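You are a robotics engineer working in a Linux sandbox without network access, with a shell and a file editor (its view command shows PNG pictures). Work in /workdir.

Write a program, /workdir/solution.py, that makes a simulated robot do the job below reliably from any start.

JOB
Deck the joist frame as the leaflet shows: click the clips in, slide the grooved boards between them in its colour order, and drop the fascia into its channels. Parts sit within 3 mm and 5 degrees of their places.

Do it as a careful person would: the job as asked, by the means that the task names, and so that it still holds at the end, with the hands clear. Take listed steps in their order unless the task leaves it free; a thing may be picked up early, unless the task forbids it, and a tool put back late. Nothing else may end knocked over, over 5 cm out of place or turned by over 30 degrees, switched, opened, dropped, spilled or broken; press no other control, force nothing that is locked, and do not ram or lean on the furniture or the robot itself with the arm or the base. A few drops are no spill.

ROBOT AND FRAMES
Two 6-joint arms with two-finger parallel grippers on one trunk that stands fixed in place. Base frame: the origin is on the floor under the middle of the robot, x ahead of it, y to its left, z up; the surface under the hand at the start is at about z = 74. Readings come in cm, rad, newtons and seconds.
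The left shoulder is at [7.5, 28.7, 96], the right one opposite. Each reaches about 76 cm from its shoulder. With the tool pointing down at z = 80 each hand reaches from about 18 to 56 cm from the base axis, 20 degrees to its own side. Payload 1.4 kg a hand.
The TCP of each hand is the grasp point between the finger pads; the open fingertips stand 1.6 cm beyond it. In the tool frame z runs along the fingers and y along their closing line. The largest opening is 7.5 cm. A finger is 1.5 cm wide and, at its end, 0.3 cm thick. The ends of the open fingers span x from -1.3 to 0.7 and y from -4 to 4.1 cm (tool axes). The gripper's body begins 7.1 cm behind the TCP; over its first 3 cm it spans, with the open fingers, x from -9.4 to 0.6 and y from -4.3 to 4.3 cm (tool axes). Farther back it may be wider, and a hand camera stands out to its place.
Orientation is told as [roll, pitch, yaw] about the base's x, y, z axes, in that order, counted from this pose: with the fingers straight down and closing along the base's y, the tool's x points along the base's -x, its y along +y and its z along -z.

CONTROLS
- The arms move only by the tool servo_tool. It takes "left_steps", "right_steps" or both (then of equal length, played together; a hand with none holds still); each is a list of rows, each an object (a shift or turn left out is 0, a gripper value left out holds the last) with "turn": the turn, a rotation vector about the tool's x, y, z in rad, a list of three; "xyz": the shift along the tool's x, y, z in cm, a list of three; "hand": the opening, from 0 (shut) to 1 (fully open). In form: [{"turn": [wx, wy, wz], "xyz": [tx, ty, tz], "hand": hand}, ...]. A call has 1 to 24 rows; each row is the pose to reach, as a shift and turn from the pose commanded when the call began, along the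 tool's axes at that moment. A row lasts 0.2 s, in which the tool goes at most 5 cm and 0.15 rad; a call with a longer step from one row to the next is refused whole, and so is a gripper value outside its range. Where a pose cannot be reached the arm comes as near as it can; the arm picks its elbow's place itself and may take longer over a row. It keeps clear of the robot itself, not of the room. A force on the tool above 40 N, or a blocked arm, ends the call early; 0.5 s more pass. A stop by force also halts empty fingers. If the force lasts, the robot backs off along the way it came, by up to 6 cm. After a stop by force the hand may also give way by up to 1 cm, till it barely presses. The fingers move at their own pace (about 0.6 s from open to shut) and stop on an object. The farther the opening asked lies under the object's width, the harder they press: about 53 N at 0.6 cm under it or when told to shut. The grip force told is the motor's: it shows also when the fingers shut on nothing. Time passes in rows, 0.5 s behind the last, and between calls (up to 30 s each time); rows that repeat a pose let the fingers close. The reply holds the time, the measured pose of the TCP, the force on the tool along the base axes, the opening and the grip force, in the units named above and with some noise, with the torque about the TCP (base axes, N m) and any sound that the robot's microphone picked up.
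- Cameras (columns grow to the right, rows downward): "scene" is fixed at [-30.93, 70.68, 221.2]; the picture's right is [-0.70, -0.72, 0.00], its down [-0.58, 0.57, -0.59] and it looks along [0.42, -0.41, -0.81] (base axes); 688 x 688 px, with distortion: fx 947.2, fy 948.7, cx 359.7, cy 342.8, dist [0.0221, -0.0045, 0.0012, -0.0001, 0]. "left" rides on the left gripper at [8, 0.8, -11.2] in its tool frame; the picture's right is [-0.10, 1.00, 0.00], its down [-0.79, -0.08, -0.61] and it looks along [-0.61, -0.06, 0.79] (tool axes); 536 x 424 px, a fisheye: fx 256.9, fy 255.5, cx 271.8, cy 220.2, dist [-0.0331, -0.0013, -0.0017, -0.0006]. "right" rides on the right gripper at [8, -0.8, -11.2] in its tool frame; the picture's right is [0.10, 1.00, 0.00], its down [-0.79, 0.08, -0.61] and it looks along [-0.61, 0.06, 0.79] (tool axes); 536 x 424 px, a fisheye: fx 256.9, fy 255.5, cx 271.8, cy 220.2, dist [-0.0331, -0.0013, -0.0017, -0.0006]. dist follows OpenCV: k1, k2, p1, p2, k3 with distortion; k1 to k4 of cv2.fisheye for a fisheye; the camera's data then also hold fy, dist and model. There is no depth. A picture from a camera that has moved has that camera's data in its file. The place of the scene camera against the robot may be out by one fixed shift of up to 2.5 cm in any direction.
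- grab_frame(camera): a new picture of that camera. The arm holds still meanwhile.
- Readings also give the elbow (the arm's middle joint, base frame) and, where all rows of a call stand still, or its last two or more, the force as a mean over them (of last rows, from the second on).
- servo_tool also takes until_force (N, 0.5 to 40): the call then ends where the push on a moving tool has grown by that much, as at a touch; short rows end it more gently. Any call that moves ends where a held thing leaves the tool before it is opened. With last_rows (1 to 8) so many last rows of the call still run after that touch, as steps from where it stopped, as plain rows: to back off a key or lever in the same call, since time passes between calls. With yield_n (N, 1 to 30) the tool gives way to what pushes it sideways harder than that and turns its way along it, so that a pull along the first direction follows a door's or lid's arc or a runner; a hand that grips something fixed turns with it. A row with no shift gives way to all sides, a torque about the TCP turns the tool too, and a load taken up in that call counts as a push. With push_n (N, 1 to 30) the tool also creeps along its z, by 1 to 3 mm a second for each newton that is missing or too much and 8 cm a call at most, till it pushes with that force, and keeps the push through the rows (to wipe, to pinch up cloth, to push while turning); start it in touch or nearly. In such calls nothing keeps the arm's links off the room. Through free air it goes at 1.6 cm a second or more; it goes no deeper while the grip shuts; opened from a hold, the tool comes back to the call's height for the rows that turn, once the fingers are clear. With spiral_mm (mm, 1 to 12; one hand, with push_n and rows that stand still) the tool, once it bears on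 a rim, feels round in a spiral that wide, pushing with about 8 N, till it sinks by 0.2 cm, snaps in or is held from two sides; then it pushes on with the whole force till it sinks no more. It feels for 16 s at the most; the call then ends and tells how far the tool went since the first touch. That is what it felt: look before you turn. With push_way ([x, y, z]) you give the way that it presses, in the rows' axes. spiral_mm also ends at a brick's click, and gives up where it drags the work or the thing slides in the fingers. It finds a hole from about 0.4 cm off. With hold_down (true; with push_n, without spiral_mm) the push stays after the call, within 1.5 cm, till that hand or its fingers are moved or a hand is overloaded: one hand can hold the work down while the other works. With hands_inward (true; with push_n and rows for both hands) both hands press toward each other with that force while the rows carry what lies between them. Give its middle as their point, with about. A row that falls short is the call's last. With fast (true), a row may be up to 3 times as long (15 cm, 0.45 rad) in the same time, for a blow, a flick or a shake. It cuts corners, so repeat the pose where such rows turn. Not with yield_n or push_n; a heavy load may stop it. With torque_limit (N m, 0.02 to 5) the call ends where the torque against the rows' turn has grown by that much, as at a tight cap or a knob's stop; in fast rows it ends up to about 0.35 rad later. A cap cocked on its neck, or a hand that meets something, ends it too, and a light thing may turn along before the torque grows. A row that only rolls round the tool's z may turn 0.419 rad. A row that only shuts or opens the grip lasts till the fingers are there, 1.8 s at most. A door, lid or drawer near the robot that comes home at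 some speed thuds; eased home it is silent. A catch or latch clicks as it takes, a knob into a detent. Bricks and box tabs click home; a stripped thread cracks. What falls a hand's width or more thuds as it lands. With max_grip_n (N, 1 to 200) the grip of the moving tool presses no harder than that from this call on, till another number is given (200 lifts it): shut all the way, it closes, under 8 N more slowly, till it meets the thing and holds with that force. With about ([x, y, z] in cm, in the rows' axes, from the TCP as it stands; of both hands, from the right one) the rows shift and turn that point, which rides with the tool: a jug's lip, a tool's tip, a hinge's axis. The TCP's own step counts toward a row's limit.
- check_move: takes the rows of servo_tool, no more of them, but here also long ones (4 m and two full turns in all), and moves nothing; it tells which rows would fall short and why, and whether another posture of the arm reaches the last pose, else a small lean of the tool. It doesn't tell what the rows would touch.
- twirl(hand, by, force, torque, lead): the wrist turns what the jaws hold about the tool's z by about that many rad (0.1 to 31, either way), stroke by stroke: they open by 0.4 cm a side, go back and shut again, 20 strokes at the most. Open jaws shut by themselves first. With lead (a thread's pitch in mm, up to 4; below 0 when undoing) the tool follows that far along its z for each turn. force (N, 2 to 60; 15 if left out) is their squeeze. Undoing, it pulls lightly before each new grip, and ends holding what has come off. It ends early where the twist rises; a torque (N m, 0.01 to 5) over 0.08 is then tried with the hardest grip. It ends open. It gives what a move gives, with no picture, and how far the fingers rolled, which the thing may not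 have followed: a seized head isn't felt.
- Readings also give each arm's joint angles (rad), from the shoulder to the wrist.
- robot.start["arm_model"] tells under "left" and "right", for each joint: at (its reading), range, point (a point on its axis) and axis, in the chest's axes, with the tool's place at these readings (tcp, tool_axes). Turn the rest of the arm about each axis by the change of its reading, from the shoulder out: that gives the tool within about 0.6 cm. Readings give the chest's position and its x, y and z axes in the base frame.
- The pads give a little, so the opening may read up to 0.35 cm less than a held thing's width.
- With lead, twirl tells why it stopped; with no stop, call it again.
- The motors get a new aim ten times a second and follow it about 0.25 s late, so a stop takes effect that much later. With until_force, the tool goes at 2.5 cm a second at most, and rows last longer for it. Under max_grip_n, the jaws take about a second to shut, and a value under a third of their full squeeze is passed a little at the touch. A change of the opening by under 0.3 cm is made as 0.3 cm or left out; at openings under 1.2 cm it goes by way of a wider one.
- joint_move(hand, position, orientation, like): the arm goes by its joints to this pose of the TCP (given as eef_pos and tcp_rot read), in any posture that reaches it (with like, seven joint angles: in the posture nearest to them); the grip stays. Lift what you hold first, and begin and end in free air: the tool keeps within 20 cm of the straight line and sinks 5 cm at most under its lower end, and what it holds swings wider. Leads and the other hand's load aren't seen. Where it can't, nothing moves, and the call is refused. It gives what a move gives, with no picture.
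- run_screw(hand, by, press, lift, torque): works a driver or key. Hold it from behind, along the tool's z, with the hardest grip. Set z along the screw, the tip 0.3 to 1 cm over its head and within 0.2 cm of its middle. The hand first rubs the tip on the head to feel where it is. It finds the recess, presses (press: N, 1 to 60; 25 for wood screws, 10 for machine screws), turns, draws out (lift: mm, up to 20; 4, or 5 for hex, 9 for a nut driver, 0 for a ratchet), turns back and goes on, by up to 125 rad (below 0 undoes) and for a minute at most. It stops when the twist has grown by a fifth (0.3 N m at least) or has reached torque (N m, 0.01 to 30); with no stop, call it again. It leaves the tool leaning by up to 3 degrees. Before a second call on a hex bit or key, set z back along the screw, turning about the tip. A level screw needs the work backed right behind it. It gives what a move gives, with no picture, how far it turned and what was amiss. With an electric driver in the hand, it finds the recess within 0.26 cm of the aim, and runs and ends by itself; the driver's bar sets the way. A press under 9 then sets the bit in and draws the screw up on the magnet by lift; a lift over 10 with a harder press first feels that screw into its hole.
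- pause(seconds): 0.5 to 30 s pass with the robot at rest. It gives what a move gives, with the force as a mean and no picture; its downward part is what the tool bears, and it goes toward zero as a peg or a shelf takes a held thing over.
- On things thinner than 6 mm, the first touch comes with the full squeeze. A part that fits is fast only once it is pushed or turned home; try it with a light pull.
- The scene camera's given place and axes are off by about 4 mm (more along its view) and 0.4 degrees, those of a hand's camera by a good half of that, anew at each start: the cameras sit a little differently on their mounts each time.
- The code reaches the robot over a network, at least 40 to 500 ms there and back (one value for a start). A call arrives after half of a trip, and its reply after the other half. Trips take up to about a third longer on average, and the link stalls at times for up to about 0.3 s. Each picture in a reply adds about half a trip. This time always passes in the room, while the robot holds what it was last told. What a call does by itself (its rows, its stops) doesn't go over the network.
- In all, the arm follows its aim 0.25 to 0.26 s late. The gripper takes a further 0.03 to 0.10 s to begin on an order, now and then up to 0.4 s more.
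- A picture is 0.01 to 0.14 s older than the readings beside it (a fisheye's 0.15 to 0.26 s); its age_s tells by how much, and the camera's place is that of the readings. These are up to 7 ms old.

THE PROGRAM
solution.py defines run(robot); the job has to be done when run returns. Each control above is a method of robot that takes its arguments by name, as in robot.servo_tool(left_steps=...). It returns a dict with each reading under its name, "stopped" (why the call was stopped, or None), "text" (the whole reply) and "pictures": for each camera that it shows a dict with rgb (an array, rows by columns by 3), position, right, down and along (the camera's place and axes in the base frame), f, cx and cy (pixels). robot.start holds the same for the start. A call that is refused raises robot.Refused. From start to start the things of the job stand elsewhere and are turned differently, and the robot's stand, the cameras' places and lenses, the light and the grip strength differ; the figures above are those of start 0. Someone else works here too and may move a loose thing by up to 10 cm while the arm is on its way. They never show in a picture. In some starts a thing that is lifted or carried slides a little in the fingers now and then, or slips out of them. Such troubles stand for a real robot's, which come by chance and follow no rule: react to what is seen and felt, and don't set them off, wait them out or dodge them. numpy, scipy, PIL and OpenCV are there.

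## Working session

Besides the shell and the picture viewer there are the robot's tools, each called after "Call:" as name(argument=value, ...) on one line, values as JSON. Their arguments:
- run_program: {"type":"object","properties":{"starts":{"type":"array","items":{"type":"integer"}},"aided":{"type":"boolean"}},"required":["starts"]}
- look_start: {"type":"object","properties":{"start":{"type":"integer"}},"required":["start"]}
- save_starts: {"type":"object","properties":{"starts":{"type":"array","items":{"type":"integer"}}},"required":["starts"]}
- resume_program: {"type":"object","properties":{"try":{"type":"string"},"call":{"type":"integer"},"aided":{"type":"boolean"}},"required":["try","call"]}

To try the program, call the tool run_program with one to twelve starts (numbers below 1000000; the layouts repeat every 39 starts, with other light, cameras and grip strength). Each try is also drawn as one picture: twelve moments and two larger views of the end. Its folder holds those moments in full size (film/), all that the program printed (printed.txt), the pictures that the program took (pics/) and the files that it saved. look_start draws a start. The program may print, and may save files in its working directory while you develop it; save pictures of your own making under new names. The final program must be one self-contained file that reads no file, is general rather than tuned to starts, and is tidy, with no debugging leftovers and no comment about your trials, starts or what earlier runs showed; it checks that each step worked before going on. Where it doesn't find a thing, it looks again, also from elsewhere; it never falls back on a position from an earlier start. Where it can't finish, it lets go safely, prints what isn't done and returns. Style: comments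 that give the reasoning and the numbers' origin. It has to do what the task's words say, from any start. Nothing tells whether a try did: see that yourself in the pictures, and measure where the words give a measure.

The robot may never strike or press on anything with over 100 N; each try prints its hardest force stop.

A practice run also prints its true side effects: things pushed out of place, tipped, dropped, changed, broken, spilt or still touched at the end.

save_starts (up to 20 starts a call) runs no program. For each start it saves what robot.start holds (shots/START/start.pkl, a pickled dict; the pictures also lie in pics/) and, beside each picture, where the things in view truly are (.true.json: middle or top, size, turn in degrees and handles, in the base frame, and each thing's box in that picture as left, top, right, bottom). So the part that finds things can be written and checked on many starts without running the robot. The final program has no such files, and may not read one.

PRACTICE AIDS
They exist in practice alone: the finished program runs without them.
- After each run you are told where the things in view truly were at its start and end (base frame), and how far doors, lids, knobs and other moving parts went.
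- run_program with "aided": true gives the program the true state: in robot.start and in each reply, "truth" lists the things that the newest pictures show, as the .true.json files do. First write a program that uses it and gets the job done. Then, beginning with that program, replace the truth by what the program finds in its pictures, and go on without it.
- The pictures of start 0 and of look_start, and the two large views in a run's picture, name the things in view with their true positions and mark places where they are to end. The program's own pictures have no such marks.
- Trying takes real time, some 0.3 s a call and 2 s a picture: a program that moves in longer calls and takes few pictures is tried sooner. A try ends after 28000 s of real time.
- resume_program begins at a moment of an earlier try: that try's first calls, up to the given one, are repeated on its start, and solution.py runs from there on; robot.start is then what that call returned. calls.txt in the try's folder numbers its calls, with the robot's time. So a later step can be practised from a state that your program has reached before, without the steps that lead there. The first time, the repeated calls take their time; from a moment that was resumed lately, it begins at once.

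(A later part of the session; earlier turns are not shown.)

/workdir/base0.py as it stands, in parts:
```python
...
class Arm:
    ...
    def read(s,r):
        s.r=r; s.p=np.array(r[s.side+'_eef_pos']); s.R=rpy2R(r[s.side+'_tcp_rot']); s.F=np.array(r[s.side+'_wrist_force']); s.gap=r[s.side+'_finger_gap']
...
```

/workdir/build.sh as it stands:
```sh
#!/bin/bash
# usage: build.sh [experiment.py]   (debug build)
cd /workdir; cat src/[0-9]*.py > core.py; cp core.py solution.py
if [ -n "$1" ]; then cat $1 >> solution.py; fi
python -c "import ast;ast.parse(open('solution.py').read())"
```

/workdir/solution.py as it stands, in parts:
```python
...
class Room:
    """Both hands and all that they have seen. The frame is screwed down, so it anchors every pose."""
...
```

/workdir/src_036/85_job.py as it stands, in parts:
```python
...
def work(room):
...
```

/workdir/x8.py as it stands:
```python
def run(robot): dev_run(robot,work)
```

View /workdir/v/a.png

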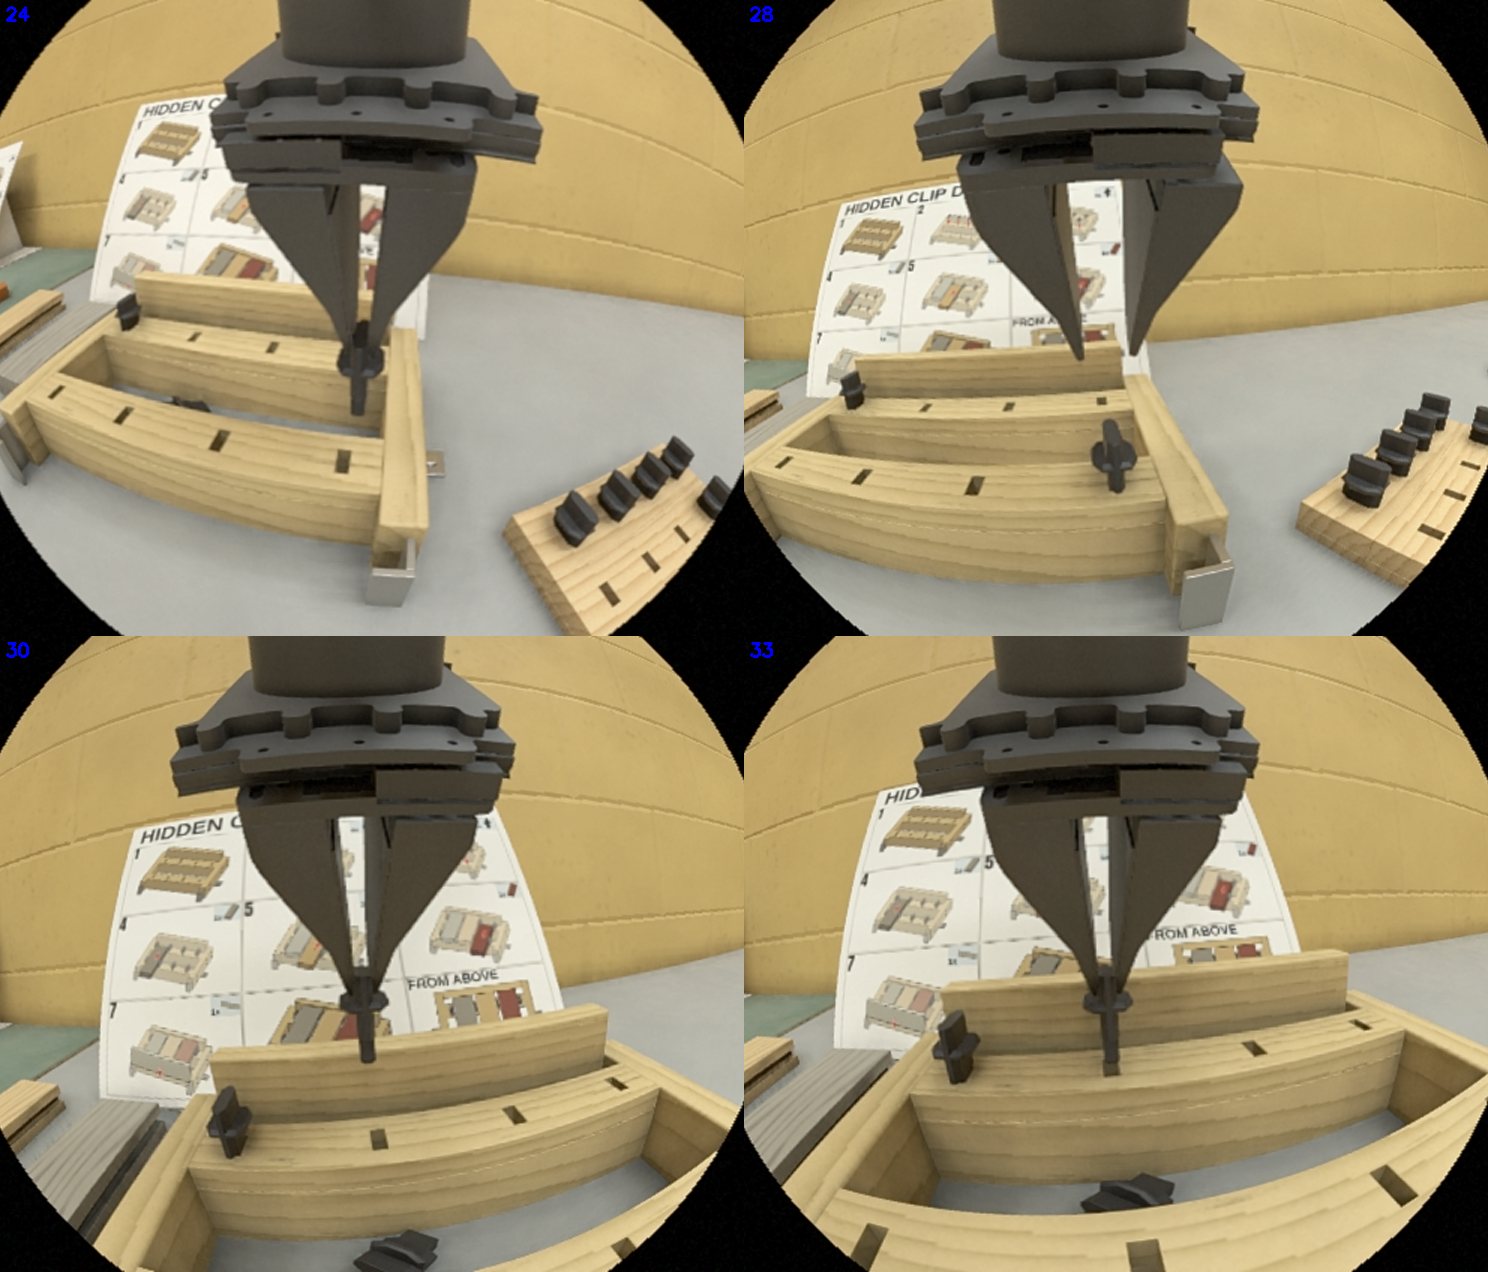

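```bash
cd /workdir && cat src/10_geom.py src/20_vision.py
```

```text
import functools
import itertools
import re

import cv2
import numpy as np
from scipy.spatial.transform import Rotation
import pickle  #DBG
np.set_printoptions(linewidth=200, suppress=True, precision=2)  #DBG
LOG = []  #DBG

# ---------------------------------------------------------------------------
# Poses: 4x4 matrices, lengths in cm, angles in degrees unless said otherwise
# ---------------------------------------------------------------------------

inv = np.linalg.inv
norm = np.linalg.norm
UP = np.array([0.0, 0.0, 1.0])
DOWN = np.diag([-1.0, 1.0, -1.0])  # tool axes at roll = pitch = yaw = 0


class Setback(Exception):
    """A step did not work; the text says what was seen."""


class Slip(Setback):
    """A held thing has left the fingers."""


def pose(p=(0, 0, 0), R=None):
    T = np.eye(4)
    T[:3, 3] = p
    if R is not None:
        T[:3, :3] = R
    return T


def shift(x=0.0, y=0.0, z=0.0):
    return pose((x, y, z))


def spin(roll=0.0, pitch=0.0, yaw=0.0):
    return pose(R=Rotation.from_euler('xyz', [roll, pitch, yaw], degrees=True).as_matrix())


def tool_at(p, lean=0.0, yaw=0.0):
    """Tool pose with the fingers leaning forward from the vertical by `lean`."""
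    return pose(p) @ spin(0, -lean, yaw) @ pose(R=DOWN)


def turned(rotvec):
    return Rotation.from_rotvec(rotvec).as_matrix()


def rotvec(R):
    return Rotation.from_matrix(R[:3, :3]).as_rotvec()


def apply(T, points):
    return np.asarray(points, float) @ T[:3, :3].T + T[:3, 3]


def between(A, B, part):
    return pose(A[:3, 3] + part * (B - A)[:3, 3], turned(part * rotvec(B[:3, :3] @ A[:3, :3].T)) @ A[:3, :3])


def heading(T):
    return np.degrees(np.arctan2(T[1, 0], T[0, 0]))


def tilt(T):
    return np.degrees(np.arccos(np.clip(T[2, 2], -1, 1)))


def corners(box):
    return np.array([(x, y, z) for x in box[0] for y in box[1] for z in box[2]], float)


def grown(box, margin):
    return np.array(box, float) + (-margin, margin)


def levelled(camera, seen, height):
    """The camera's true pose, given a thing that it has `seen` and that lies level at this height."""
    up = camera[:3, :3] @ seen[:3, 2]
    axis = np.cross(up, (0, 0, 1))
    camera = pose(camera[:3, 3], turned(axis / (norm(axis) + 1e-12) * np.arccos(min(up[2], 1))) @ camera[:3, :3])
    return shift(z=height - (camera @ seen)[2, 3]) @ camera


def distance_to_box(points, T, box):
    local, (low, high) = apply(inv(T), points), np.array(box, float).T
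    return norm(np.maximum(np.maximum(low - local, local - high), 0), axis=-1)


def show(T):  #DBG
    return f"{T[:3, 3]} {Rotation.from_matrix(T[:3, :3]).as_euler('xyz', degrees=True)}"  #DBG


# ---------------------------------------------------------------------------
# Seeing: the edges of a known shape are fitted to a hand camera's picture
# ---------------------------------------------------------------------------

# Colour mixes in which a thing's top face stands out from its sides and the table.
WOOD = (1.0, 0.0, -0.45)
LIGHT = (0.5, 0.35, 0.15)
RED = (1.2, -1.0, -0.2)
WARM = (1.5, 0.0, -1.2)  # the grey board is as bright as the table, but a sixth richer in red against blue
HUE_WEIGHTS = np.float32([1, 2, 2])  # for the three parts of a shade
MID = 128.0              # pictures are scaled so that the table has this value in all three colours

# The table within the arms' reach, in cells as wide as two pixels are from a lookout.
CELL = 0.4
GRID = np.stack(np.meshgrid(np.arange(10, 85, CELL), np.arange(-58, 66, CELL), indexing='ij'), -1)


class View:
    """One fisheye picture, with a mask of the pixels that the hand does not cover."""

    def __init__(self, picture, table_colour):
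        self.rgb = picture['rgb']
        self.colour = cv2.GaussianBlur(self.rgb * np.float32(MID / table_colour), (0, 0), 0.7)
        self.focal = np.array([picture['f'], picture['fy']])
        self.centre = np.array([picture['cx'], picture['cy']])
        self.dist = np.array(picture['dist'], float)
        self.free = np.zeros(self.rgb.shape[:2], np.uint8)
        # The lens draws a disc of about one focal length in radius.
        cv2.circle(self.free, tuple(int(c) for c in self.centre), int(0.99 * picture['f']), 1, -1)
        self.free[:3] = self.free[-3:] = 0
        self.blocks = []  # (pose before the camera, boxes) of other things that may stand in the way

    def bend(self, angle):
        a2, k = angle * angle, self.dist
        return 1 + a2 * (k[0] + a2 * (k[1] + a2 * (k[2] + a2 * k[3])))

    def project(self, points):
        r = np.hypot(points[..., 0], points[..., 1]) + 1e-9
        angle = np.minimum(np.arctan2(r, points[..., 2]), 1.6)
        return points[..., :2] * (angle * self.bend(angle) / r)[..., None] * self.focal + self.centre

    def rays(self, pixels):
        xy = (np.asarray(pixels, float) - self.centre) / self.focal
        r = norm(xy, axis=-1, keepdims=True) + 1e-9
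        angle = r
        for _ in range(6):
            angle = r / self.bend(angle)
        return np.concatenate([xy * np.sin(angle) / r, np.cos(angle)], axis=-1)

    def cover(self, points, margin=4):
        """Mask the convex outline of these points (camera frame) and a margin in pixels."""
        pairs = (points[:, None] + points[None]).reshape(-1, 3) / 2  # straight edges bulge in a fisheye
        hull = cv2.convexHull(self.project(pairs).astype(np.int32))
        cv2.fillConvexPoly(self.free, hull, 0)
        cv2.polylines(self.free, [hull], True, 0, 2 * margin + 1)

    def sees(self, pixels):
        return sample(self.free, pixels, cv2.INTER_NEAREST) > 0

    def shows(self, points):
        """Which of these points (camera frame) are in sight."""
        seen = self.sees(self.project(points))
        for T, boxes in self.blocks:
            seen &= ~behind(apply(inv(T), points), inv(T)[:3, 3], boxes)
        return seen

    def mix(self, tint):
        return self.colour @ np.float32(tint)

    def from_above(self, image, camera, height):
        """The image laid onto GRID at this height, and which cells are in sight."""
        pixels = self.project(apply(inv(camera), np.dstack([GRID, np.full(GRID.shape[:2], height)])))
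        return sample(image, pixels), self.sees(pixels)


def shade(colours):
    """Logs of green, red/green and green/blue, all 0 for the table."""
    red, green, blue = np.moveaxis(np.log(np.maximum(colours, 2) / MID), -1, 0)
    return np.stack([green, red - green, green - blue], -1)


def sample(image, pixels, how=cv2.INTER_LINEAR):
    flat = np.asarray(pixels, np.float32).reshape(-1, 2)
    n = len(flat)
    grid = np.resize(flat, (n // 1000 + 1, 1000, 2))  # remap takes no side over 32767
    values = cv2.remap(image, grid, None, how).reshape((-1,) + image.shape[2:])[:n]
    return values.reshape(np.shape(pixels)[:-1] + image.shape[2:])


class Shape:
    """Sample points on a rigid thing's edges, and the boxes that can hide them.

    An edge is (start, end, bright, count); `bright` points from the edge into
    the side that looks brighter in `tint`.
    """

    def __init__(self, edges, tint, solids=()):
        points, along, bright = [], [], []
        for a, b, side, count in edges:
            a, b = np.array(a, float), np.array(b, float)
            for t in (np.arange(count) + 0.5) / count:
                points.append(a + t * (b - a))
                along.append((b - a) / norm(b - a))
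                bright.append(side)
        self.points, self.along, self.bright = np.array(points), np.array(along), np.array(bright, float)
        self.tint, self.solids = tint, list(solids)
        self.tints = np.tile(tint, (len(points), 1))  # per sample, for edges that show in another mix

    def only(self, keep):
        self.points, self.along, self.bright, self.tints = (a[keep] for a in (self.points, self.along, self.bright, self.tints))
        return self

    def outline(self, view, T):
        """Pixels of the samples, their normals towards the bright side, and which are in sight."""
        pixels = view.project(apply(T, self.points))
        along = view.project(apply(T, self.points + 0.02 * self.along)) - pixels
        normals = along[:, ::-1] * [-1, 1] / (norm(along, axis=1, keepdims=True) + 1e-9)
        side = view.project(apply(T, self.points + 0.02 * self.bright)) - pixels
        normals *= np.sign((normals * side).sum(1, keepdims=True) + 1e-12)
        return pixels, normals, view.shows(apply(T, self.points)) & ~behind(self.points, inv(T)[:3, 3], self.solids)


def silhouette(view, T, parts, spacing=0.12):
    """The outline of a dark thing made of convex parts, as it shows from about this pose."""
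    flats = [view.project(apply(T, part)).astype(np.float32) for part in parts]
    hulls = [cv2.convexHull(flat, returnPoints=False).ravel() for flat in flats]
    eye, edges = inv(T)[:3, 3], []
    for part, hull in zip(parts, hulls):
        for a, b in zip(part[hull], part[np.roll(hull, 1)]):
            out = np.cross(b - a, a - eye)
            out *= np.sign(out @ (a - part.mean(0))) / norm(out)
            # Blur rounds the corners, so the last millimetre at either end is left out.
            length = norm(np.cross(b - a, a - eye)) / norm(a - eye)
            if length > 0.25:
                trim = (b - a) * 0.08 / length
                edges.append((a + trim, b - trim, out, max(1, round((length - 0.16) / spacing))))
    shape = Shape(edges, LIGHT)
    outside = view.project(apply(T, shape.points + 0.08 * shape.bright))
    keep = [all(cv2.pointPolygonTest(flat[hull], tuple(pixel), False) < 0 for flat, hull in zip(flats, hulls))
            for pixel in outside]
    return shape.only(keep)


def behind(points, eye, boxes):
    """Which points are hidden from the eye by one of the boxes (shrunk so their own edges show)."""
    way = eye - points
    way[np.abs(way) < 1e-9] = 1e-9
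    hidden = np.zeros(len(points), bool)
    for box in boxes:
        low, high = np.array(box, float).T
        a, b = (low + 0.03 - points) / way, (high - 0.03 - points) / way
        enter, leave = np.minimum(a, b).max(1), np.maximum(a, b).min(1)
        hidden |= (leave > np.maximum(enter, 0)) & (enter < 1)
    return hidden


def edge_offsets(image, tints, pixels, normals, reach, weak=0.06):
    """Offset in pixels along each normal to the clearest dark-to-bright step, and whether there is one."""
    steps = np.arange(-reach - 1.5, reach + 1.51, 0.5)
    across = normals[:, ::-1] * [-1.2, 1.2]
    lines = pixels[:, None] + steps[None, :, None] * normals[:, None]
    colours = sum(sample(image, lines + k * across[:, None], cv2.INTER_CUBIC) for k in (-1, 0, 1)) / 3
    profile = (colours * tints[:, None]).sum(2)
    rise, steps = profile[:, 4:] - profile[:, :-4], steps[2:-2]
    mid = rise[:, 1:-1]
    peaks = (mid >= rise[:, :-2]) & (mid >= rise[:, 2:]) & (mid > weak * (np.abs(profile[:, 3:-3]) + 25))
    merit = np.where(peaks, np.sqrt(np.abs(mid)) * np.exp(-0.5 * (steps[1:-1] / reach) ** 2), 0)
    rows, k = np.arange(len(pixels)), merit.argmax(1) + 1
    a, b, c = rise[rows, k - 1], rise[rows, k], rise[rows, k + 1]
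    return steps[k] + 0.25 * (a - c) / np.minimum(a - 2 * b + c, -1e-6), merit.max(1) > 0


def nudged(T, step):
    return T @ pose(step[:3], turned(step[3:]))


class Fit:
    """A shape's pose in the camera frame; `share` of the `count` samples in sight lie on an edge."""

    def __init__(self, T, share, count):
        self.T, self.share, self.count = T, share, count

    def hits(self):
        return self.share * self.count

    def merit(self):
        """A sample off the edges weighs twice as much against it, or a part half out of sight would be drawn into the picture."""
        return (3 * self.share - 2) * self.count


def refine(view, shape, guess, slack, reaches=(6, 4, 3, 2, 2), start=None):
    """Gauss-Newton fit of a pose to the picture's edges.

    `slack` holds the expected errors of the guess along (cm) and about
    (degrees) the shape's own axes; they settle what the edges leave open.
    """
    prior = 1 / np.r_[slack[:3], np.radians(slack[3:])] ** 2
    T = guess if start is None else start
    for reach in reaches:
        pixels, normals, seen = shape.outline(view, T)
        offsets, found = edge_offsets(view.colour, shape.tints, pixels, normals, reach)
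        slope = np.stack([((view.project(apply(T, shape.points + 0.01 * axis)) - pixels) * normals).sum(1) / 0.01
                          for axis in np.eye(3)], 1)
        J = np.hstack([slope, np.cross(shape.points, slope)])
        drift = inv(guess) @ T
        drift = np.r_[drift[:3, 3], rotvec(drift)]
        step = np.zeros(6)
        for scale in (reach, reach / 2, reach / 4, reach / 4):
            # Edges are good to about 0.5 px; far outliers count next to nothing.
            weight = (seen & found) / (1 + ((offsets - J @ step) / scale) ** 2) ** 2 / 0.5 ** 2
            step = np.linalg.solve(J.T @ (weight[:, None] * J) + np.diag(prior), J.T @ (weight * offsets) - prior * drift)
        T = nudged(T, step)
    hits = seen & found & (np.abs(offsets - J @ step) < 0.9)
    return Fit(T, hits.sum() / max(seen.sum(), 1), int(seen.sum()))


def search(view, shape, guess, slack, radius=24, starts=1):
    """Like refine, but first slides the outline over the picture by up to `radius` pixels.

    Further starts are drawn from the slack, for guesses that are off in scale or turn too.
    """
    tints, kinds = np.unique(shape.tints, axis=0, return_inverse=True)
    images = [cv2.GaussianBlur(view.mix(tint), (0, 0), 1.5) for tint in tints]
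    slopes = [np.dstack(np.gradient(image)[::-1]) / (np.abs(image)[..., None] + 25) * view.free[..., None] for image in images]
    span = np.arange(-radius, radius + 1, 2.0)
    slides = np.stack(np.meshgrid(span, span), -1).reshape(-1, 2)
    draws = np.random.default_rng(0).normal(size=(starts, 6)) * np.r_[slack[:3], np.radians(slack[3:])]
    draws[0] = 0
    fits = []
    for draw in draws:
        T = nudged(guess, draw)
        pixels, normals, seen = shape.outline(view, T)
        if seen.sum() < 8:
            continue
        merit = 0
        for kind, slope in enumerate(slopes):
            own = seen & (kinds.ravel() == kind)
            merit += np.tanh((sample(slope, pixels[own] + slides[:, None]) * normals[own]).sum(2) / 0.04).sum(1)
        pixels = pixels[seen]
        slide = slides[np.argmax(merit * (1 - 0.1 * (slides ** 2).sum(1) / radius ** 2))]
        before, after = view.rays(pixels.mean(0)), view.rays(pixels.mean(0) + slide)
        T = pose((after - before) * norm(apply(T, shape.points[seen].mean(0)))) @ T
        fits.append(refine(view, shape, guess, slack, (8, 6, 4, 3, 2, 2), T))
    return max(fits, key=Fit.hits, default=Fit(guess, 0.0, 0))


def box_outline(size, T, groove=()):
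    """The edges of a box (axes amid its top) that show when it stands like this before the camera.

    `groove` holds the heights between which one runs along either side.
    """
    half, axes, edges = np.array(size) / 2 - 0.03, np.eye(3), []  # the edges are slightly rounded
    middle = -size[2] / 2 * axes[2]
    eye = inv(T)[:3, 3] - middle
    for a, b, c in ((0, 1, 2), (0, 2, 1), (1, 2, 0)):
        for sa, sb in ((1, 1), (1, -1), (-1, 1), (-1, -1)):
            spot, run = sa * half[a] * axes[a] + sb * half[b] * axes[b], (half[c] - 0.15) * axes[c]
            way = eye - spot
            # How wide the two faces look (rad; below 0 when turned away). One of under 4 px blurs into its edge.
            widths = np.array([sa * way[a] * size[b], sb * way[b] * size[a]]) / (way @ way)
            if widths.max() > 0 and not 0 < widths.min() < 0.015:
                inward = np.cross(run, way) / norm(np.cross(run, way))
                edges.append((middle + spot - run, middle + spot + run, inward * np.sign(-inward @ spot), int(np.clip(4 * size[c], 6, 45))))
    if (abs(eye[1]) - half[1]) * size[2] / (eye @ eye) > 0.03:
        side, end = np.sign(eye[1]) * half[1], half[0] - 0.15
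        edges += [((-end, side, z), (end, side, z), (0, 0, lip), 25) for z, lip in zip(groove, (-1, 1))]
    return Shape(edges, LIGHT)


def track(view, thing, guess, slack):
    """Fit a box against any background: its edges are where its own hue gives way to any other colour.

    Poses are drawn from the slack, then ever closer round the best ones, and the last are refined.
    """
    def own(shades):
        # The hue of its top, give or take 0.2. On its sides that deepens, and the wood's glow makes it yellower.
        off = shades[..., 1:] - np.clip(shades[..., 1:], thing.colour[1:], 2.5 * thing.colour[1:] + (0, 0.5))
        return np.exp(-(norm(off, axis=-1) / 0.27) ** 4)

    spread, draw = np.r_[slack[:3], np.radians(slack[3:])], np.random.default_rng(0).normal
    shape, best = box_outline(thing.size, guess, thing.groove), np.zeros((1, 6))
    _, normals, seen = shape.outline(view, guess)
    blocked = ~seen & view.sees(view.project(apply(guess, shape.points)))
    for scale, width, keep in ((1, 4, 40), (0.4, 3, 20), (0.2, 2.5, 10), (0.1, 2, 4)):
        shades = cv2.GaussianBlur(shade(view.colour), (0, 0), width / 3)
        tries = np.vstack([best, np.resize(best, (2000, 6)) + scale * draw(size=(2000, 6))])
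        moves = tries * spread
        pixels = view.project(apply(guess, shape.points @ turned(moves[:, 3:]).transpose(0, 2, 1) + moves[:, None, :3]))
        inside, outside = (sample(shades, pixels + way * normals) for way in (width, -width))
        steps = np.tanh(norm((inside - outside) * HUE_WEIGHTS, axis=-1) / 0.2) * own(inside)
        # A sample out of sight counts like a doubtful edge, and a far-fetched pose has to be clearly better.
        merit = np.where(view.sees(pixels) & ~blocked, steps, 0.5).mean(1)
        best = tries[np.argsort(0.004 * (tries ** 2).sum(1) - merit)[:keep]]
    fits = []
    for move in best * spread:
        T = nudged(guess, move)
        for reaches in ((3, 2), (2, 2)):
            shape = box_outline(thing.size, T, thing.groove)
            pixels, normals, _ = shape.outline(view, T)
            inside, outside = (sample(view.colour, pixels + way * normals) for way in (2.5, -2.5))
            change = inside - outside
            change = 3 * change - 2 * change.mean(1, keepdims=True)  # hue counts threefold: grain and shadows leave it alone
            distinct = (norm((shade(inside) - shade(outside)) * HUE_WEIGHTS, axis=1) > 0.05) & (own(shade(inside)) > 0.3)
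            shape.tints = distinct[:, None] * change / (norm(change, axis=1, keepdims=True) + 1e-9)
            fit = refine(view, shape, guess, slack, reaches, T)
            T = fit.T
        fits.append(fit)
    return max(fits, key=Fit.hits)


def sweep(view, camera, height, shape, yaws, cues=(), keep=1):
    """Level poses anywhere on the table at which the shape's top edges show best, with their merits.

    A cue is a rating of colours, and points at one height on the thing whose colours it should rate highly.
    """
    top, seen = view.from_above(view.mix(shape.tint), camera, height)
    top = cv2.GaussianBlur(top, (0, 0), 1.0)
    slope = np.dstack(np.gradient(top)) / (np.abs(top)[..., None] + 25)
    slope *= (cv2.erode(seen.astype(np.uint8), np.ones((3, 3))) / (norm(slope, axis=2) + 0.03))[..., None]
    on_top = np.abs(shape.points[:, 2]) < 0.01
    points, inward = shape.points[on_top], shape.bright[on_top]
    reach = int(norm(points, axis=1).max() / CELL) + 2

    def summed(image, spots, weights):
        kernel = np.zeros((2 * reach + 1, 2 * reach + 1), np.float32)
        np.add.at(kernel, tuple(np.round(spots[:, :2] / CELL).astype(int).T + reach), weights)
        return cv2.filter2D(image.astype(np.float32), -1, kernel, borderType=cv2.BORDER_CONSTANT) / len(spots)

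    cues = [(np.multiply(*view.from_above(rate(view.colour).astype(np.float32), camera, height + spots[0, 2])), spots)
            for rate, spots in cues]
    merits = []
    for yaw in yaws:
        T, merit = spin(yaw=yaw), 0
        for axis in (0, 1):
            merit += summed(slope @ T[:2, axis], apply(T, points), inward[:, axis])
        for ratings, spots in cues:
            merit = np.maximum(merit, 0) * summed(ratings, apply(T, spots), 1)
        merits.append(merit)
    best, which, found = np.max(merits, 0), np.argmax(merits, 0), []
    for _ in range(keep):
        cell = np.unravel_index(best.argmax(), best.shape)
        found.append((best[cell], shift(*GRID[cell], height) @ spin(yaw=yaws[which[cell]])))
        best[norm(GRID - GRID[cell], axis=2) < 2] = -1
    return found
```

```bash
cd /workdir && cat > src/00_head.py <<'E'
"""Deck a joist frame: eight clips, three grooved boards (grey, beige, red, from the left) and the fascia.

The arms' readings are off by millimetres and degrees, so every fine move is steered by the hand cameras, which
fit the parts' known shapes to their pictures. Each step checks its result, and is tried anew after a setback.
"""
E
cat >> src/85_job.py <<'E'
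def run(robot):
    work(Room(robot))


E
cat > final.sh <<'E'
#!/bin/bash
# the deliverable: no debug lines
cd /workdir; python - <<'P'
import glob,re,ast
s=''.join(open(f).read() for f in sorted(glob.glob('src/[0-9]*.py')))
s=''.join(l for l in s.splitlines(True) if not l.rstrip().endswith('#DBG'))
s=re.sub(r'\n{4,}','\n\n\n',s).rstrip()+'\n'
ast.parse(s); open('solution.py','w').write(s); print(s.count('\n'),'lines')
P
E
chmod +x final.sh; ./final.sh; python -m pyflakes solution.py 2>&1 | head; tail -42 solution.py; grep -n "print\|LOG\|show(" solution.py
```

```text
2064 lines
python3.13: No module named pyflakes
            proud = self.misses(T, self.place())[:, 2]
            if proud.max() < 0.2 and np.ptp(proud) < 0.4:
                return
            room.tamp(np.array([FASCIA_X - 0.2, 9 * np.sign(proud[1] - proud[0]), self.fascia.height - TABLE - FRAME_HEIGHT + proud.max()]), 8)
            watching = False
        raise Setback('the fascia is not home')


# ---------------------------------------------------------------------------
# The job
# ---------------------------------------------------------------------------

def persist(room, step, porter=None, tries=6):
    """Try a step several times, with empty hands after each setback; tells whether it worked."""
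    for _ in range(tries):
        try:
            if porter:
                porter.unload()
            step()
            return True
        except (Setback, room.left.robot.Refused) as setback:
            print(f'Setback: {setback}.')
    return False


def work(room):
    clipper, facer = Clipper(room), Facer(room)
    deckers = [Decker(room, board, lane) for board, lane in zip((room.grey, room.beige, room.red), LANES)]
    steps = [('finding the frame', room.survey, None)]
    steps += [(f'clip {k + 1}', functools.partial(clipper.fit, slot), None) for k, slot in enumerate(SLOTS)]
    steps += [(f'the {decker.board.name}', decker.lay, decker.porter) for decker in deckers]
    steps += [('the fascia', facer.fit, facer.porter)]
    while steps and persist(room, *steps[0][1:]):
        steps.pop(0)
    for put_back in [clipper.put_back, facer.porter.unload] + [decker.porter.unload for decker in deckers]:
        persist(room, put_back)
    persist(room, room.withdraw)
    print('Not done: ' + ', '.join(step[0] for step in steps) + '.' if steps else 'The deck is done.')


def run(robot):
    work(Room(robot))
2044:            print(f'Setback: {setback}.')
2060:    print('Not done: ' + ', '.join(step[0] for step in steps) + '.' if steps else 'The deck is done.')
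```

```bash
cd /workdir && ./build.sh x8.py && cp -r src src_038
```

```text
(no output)
```

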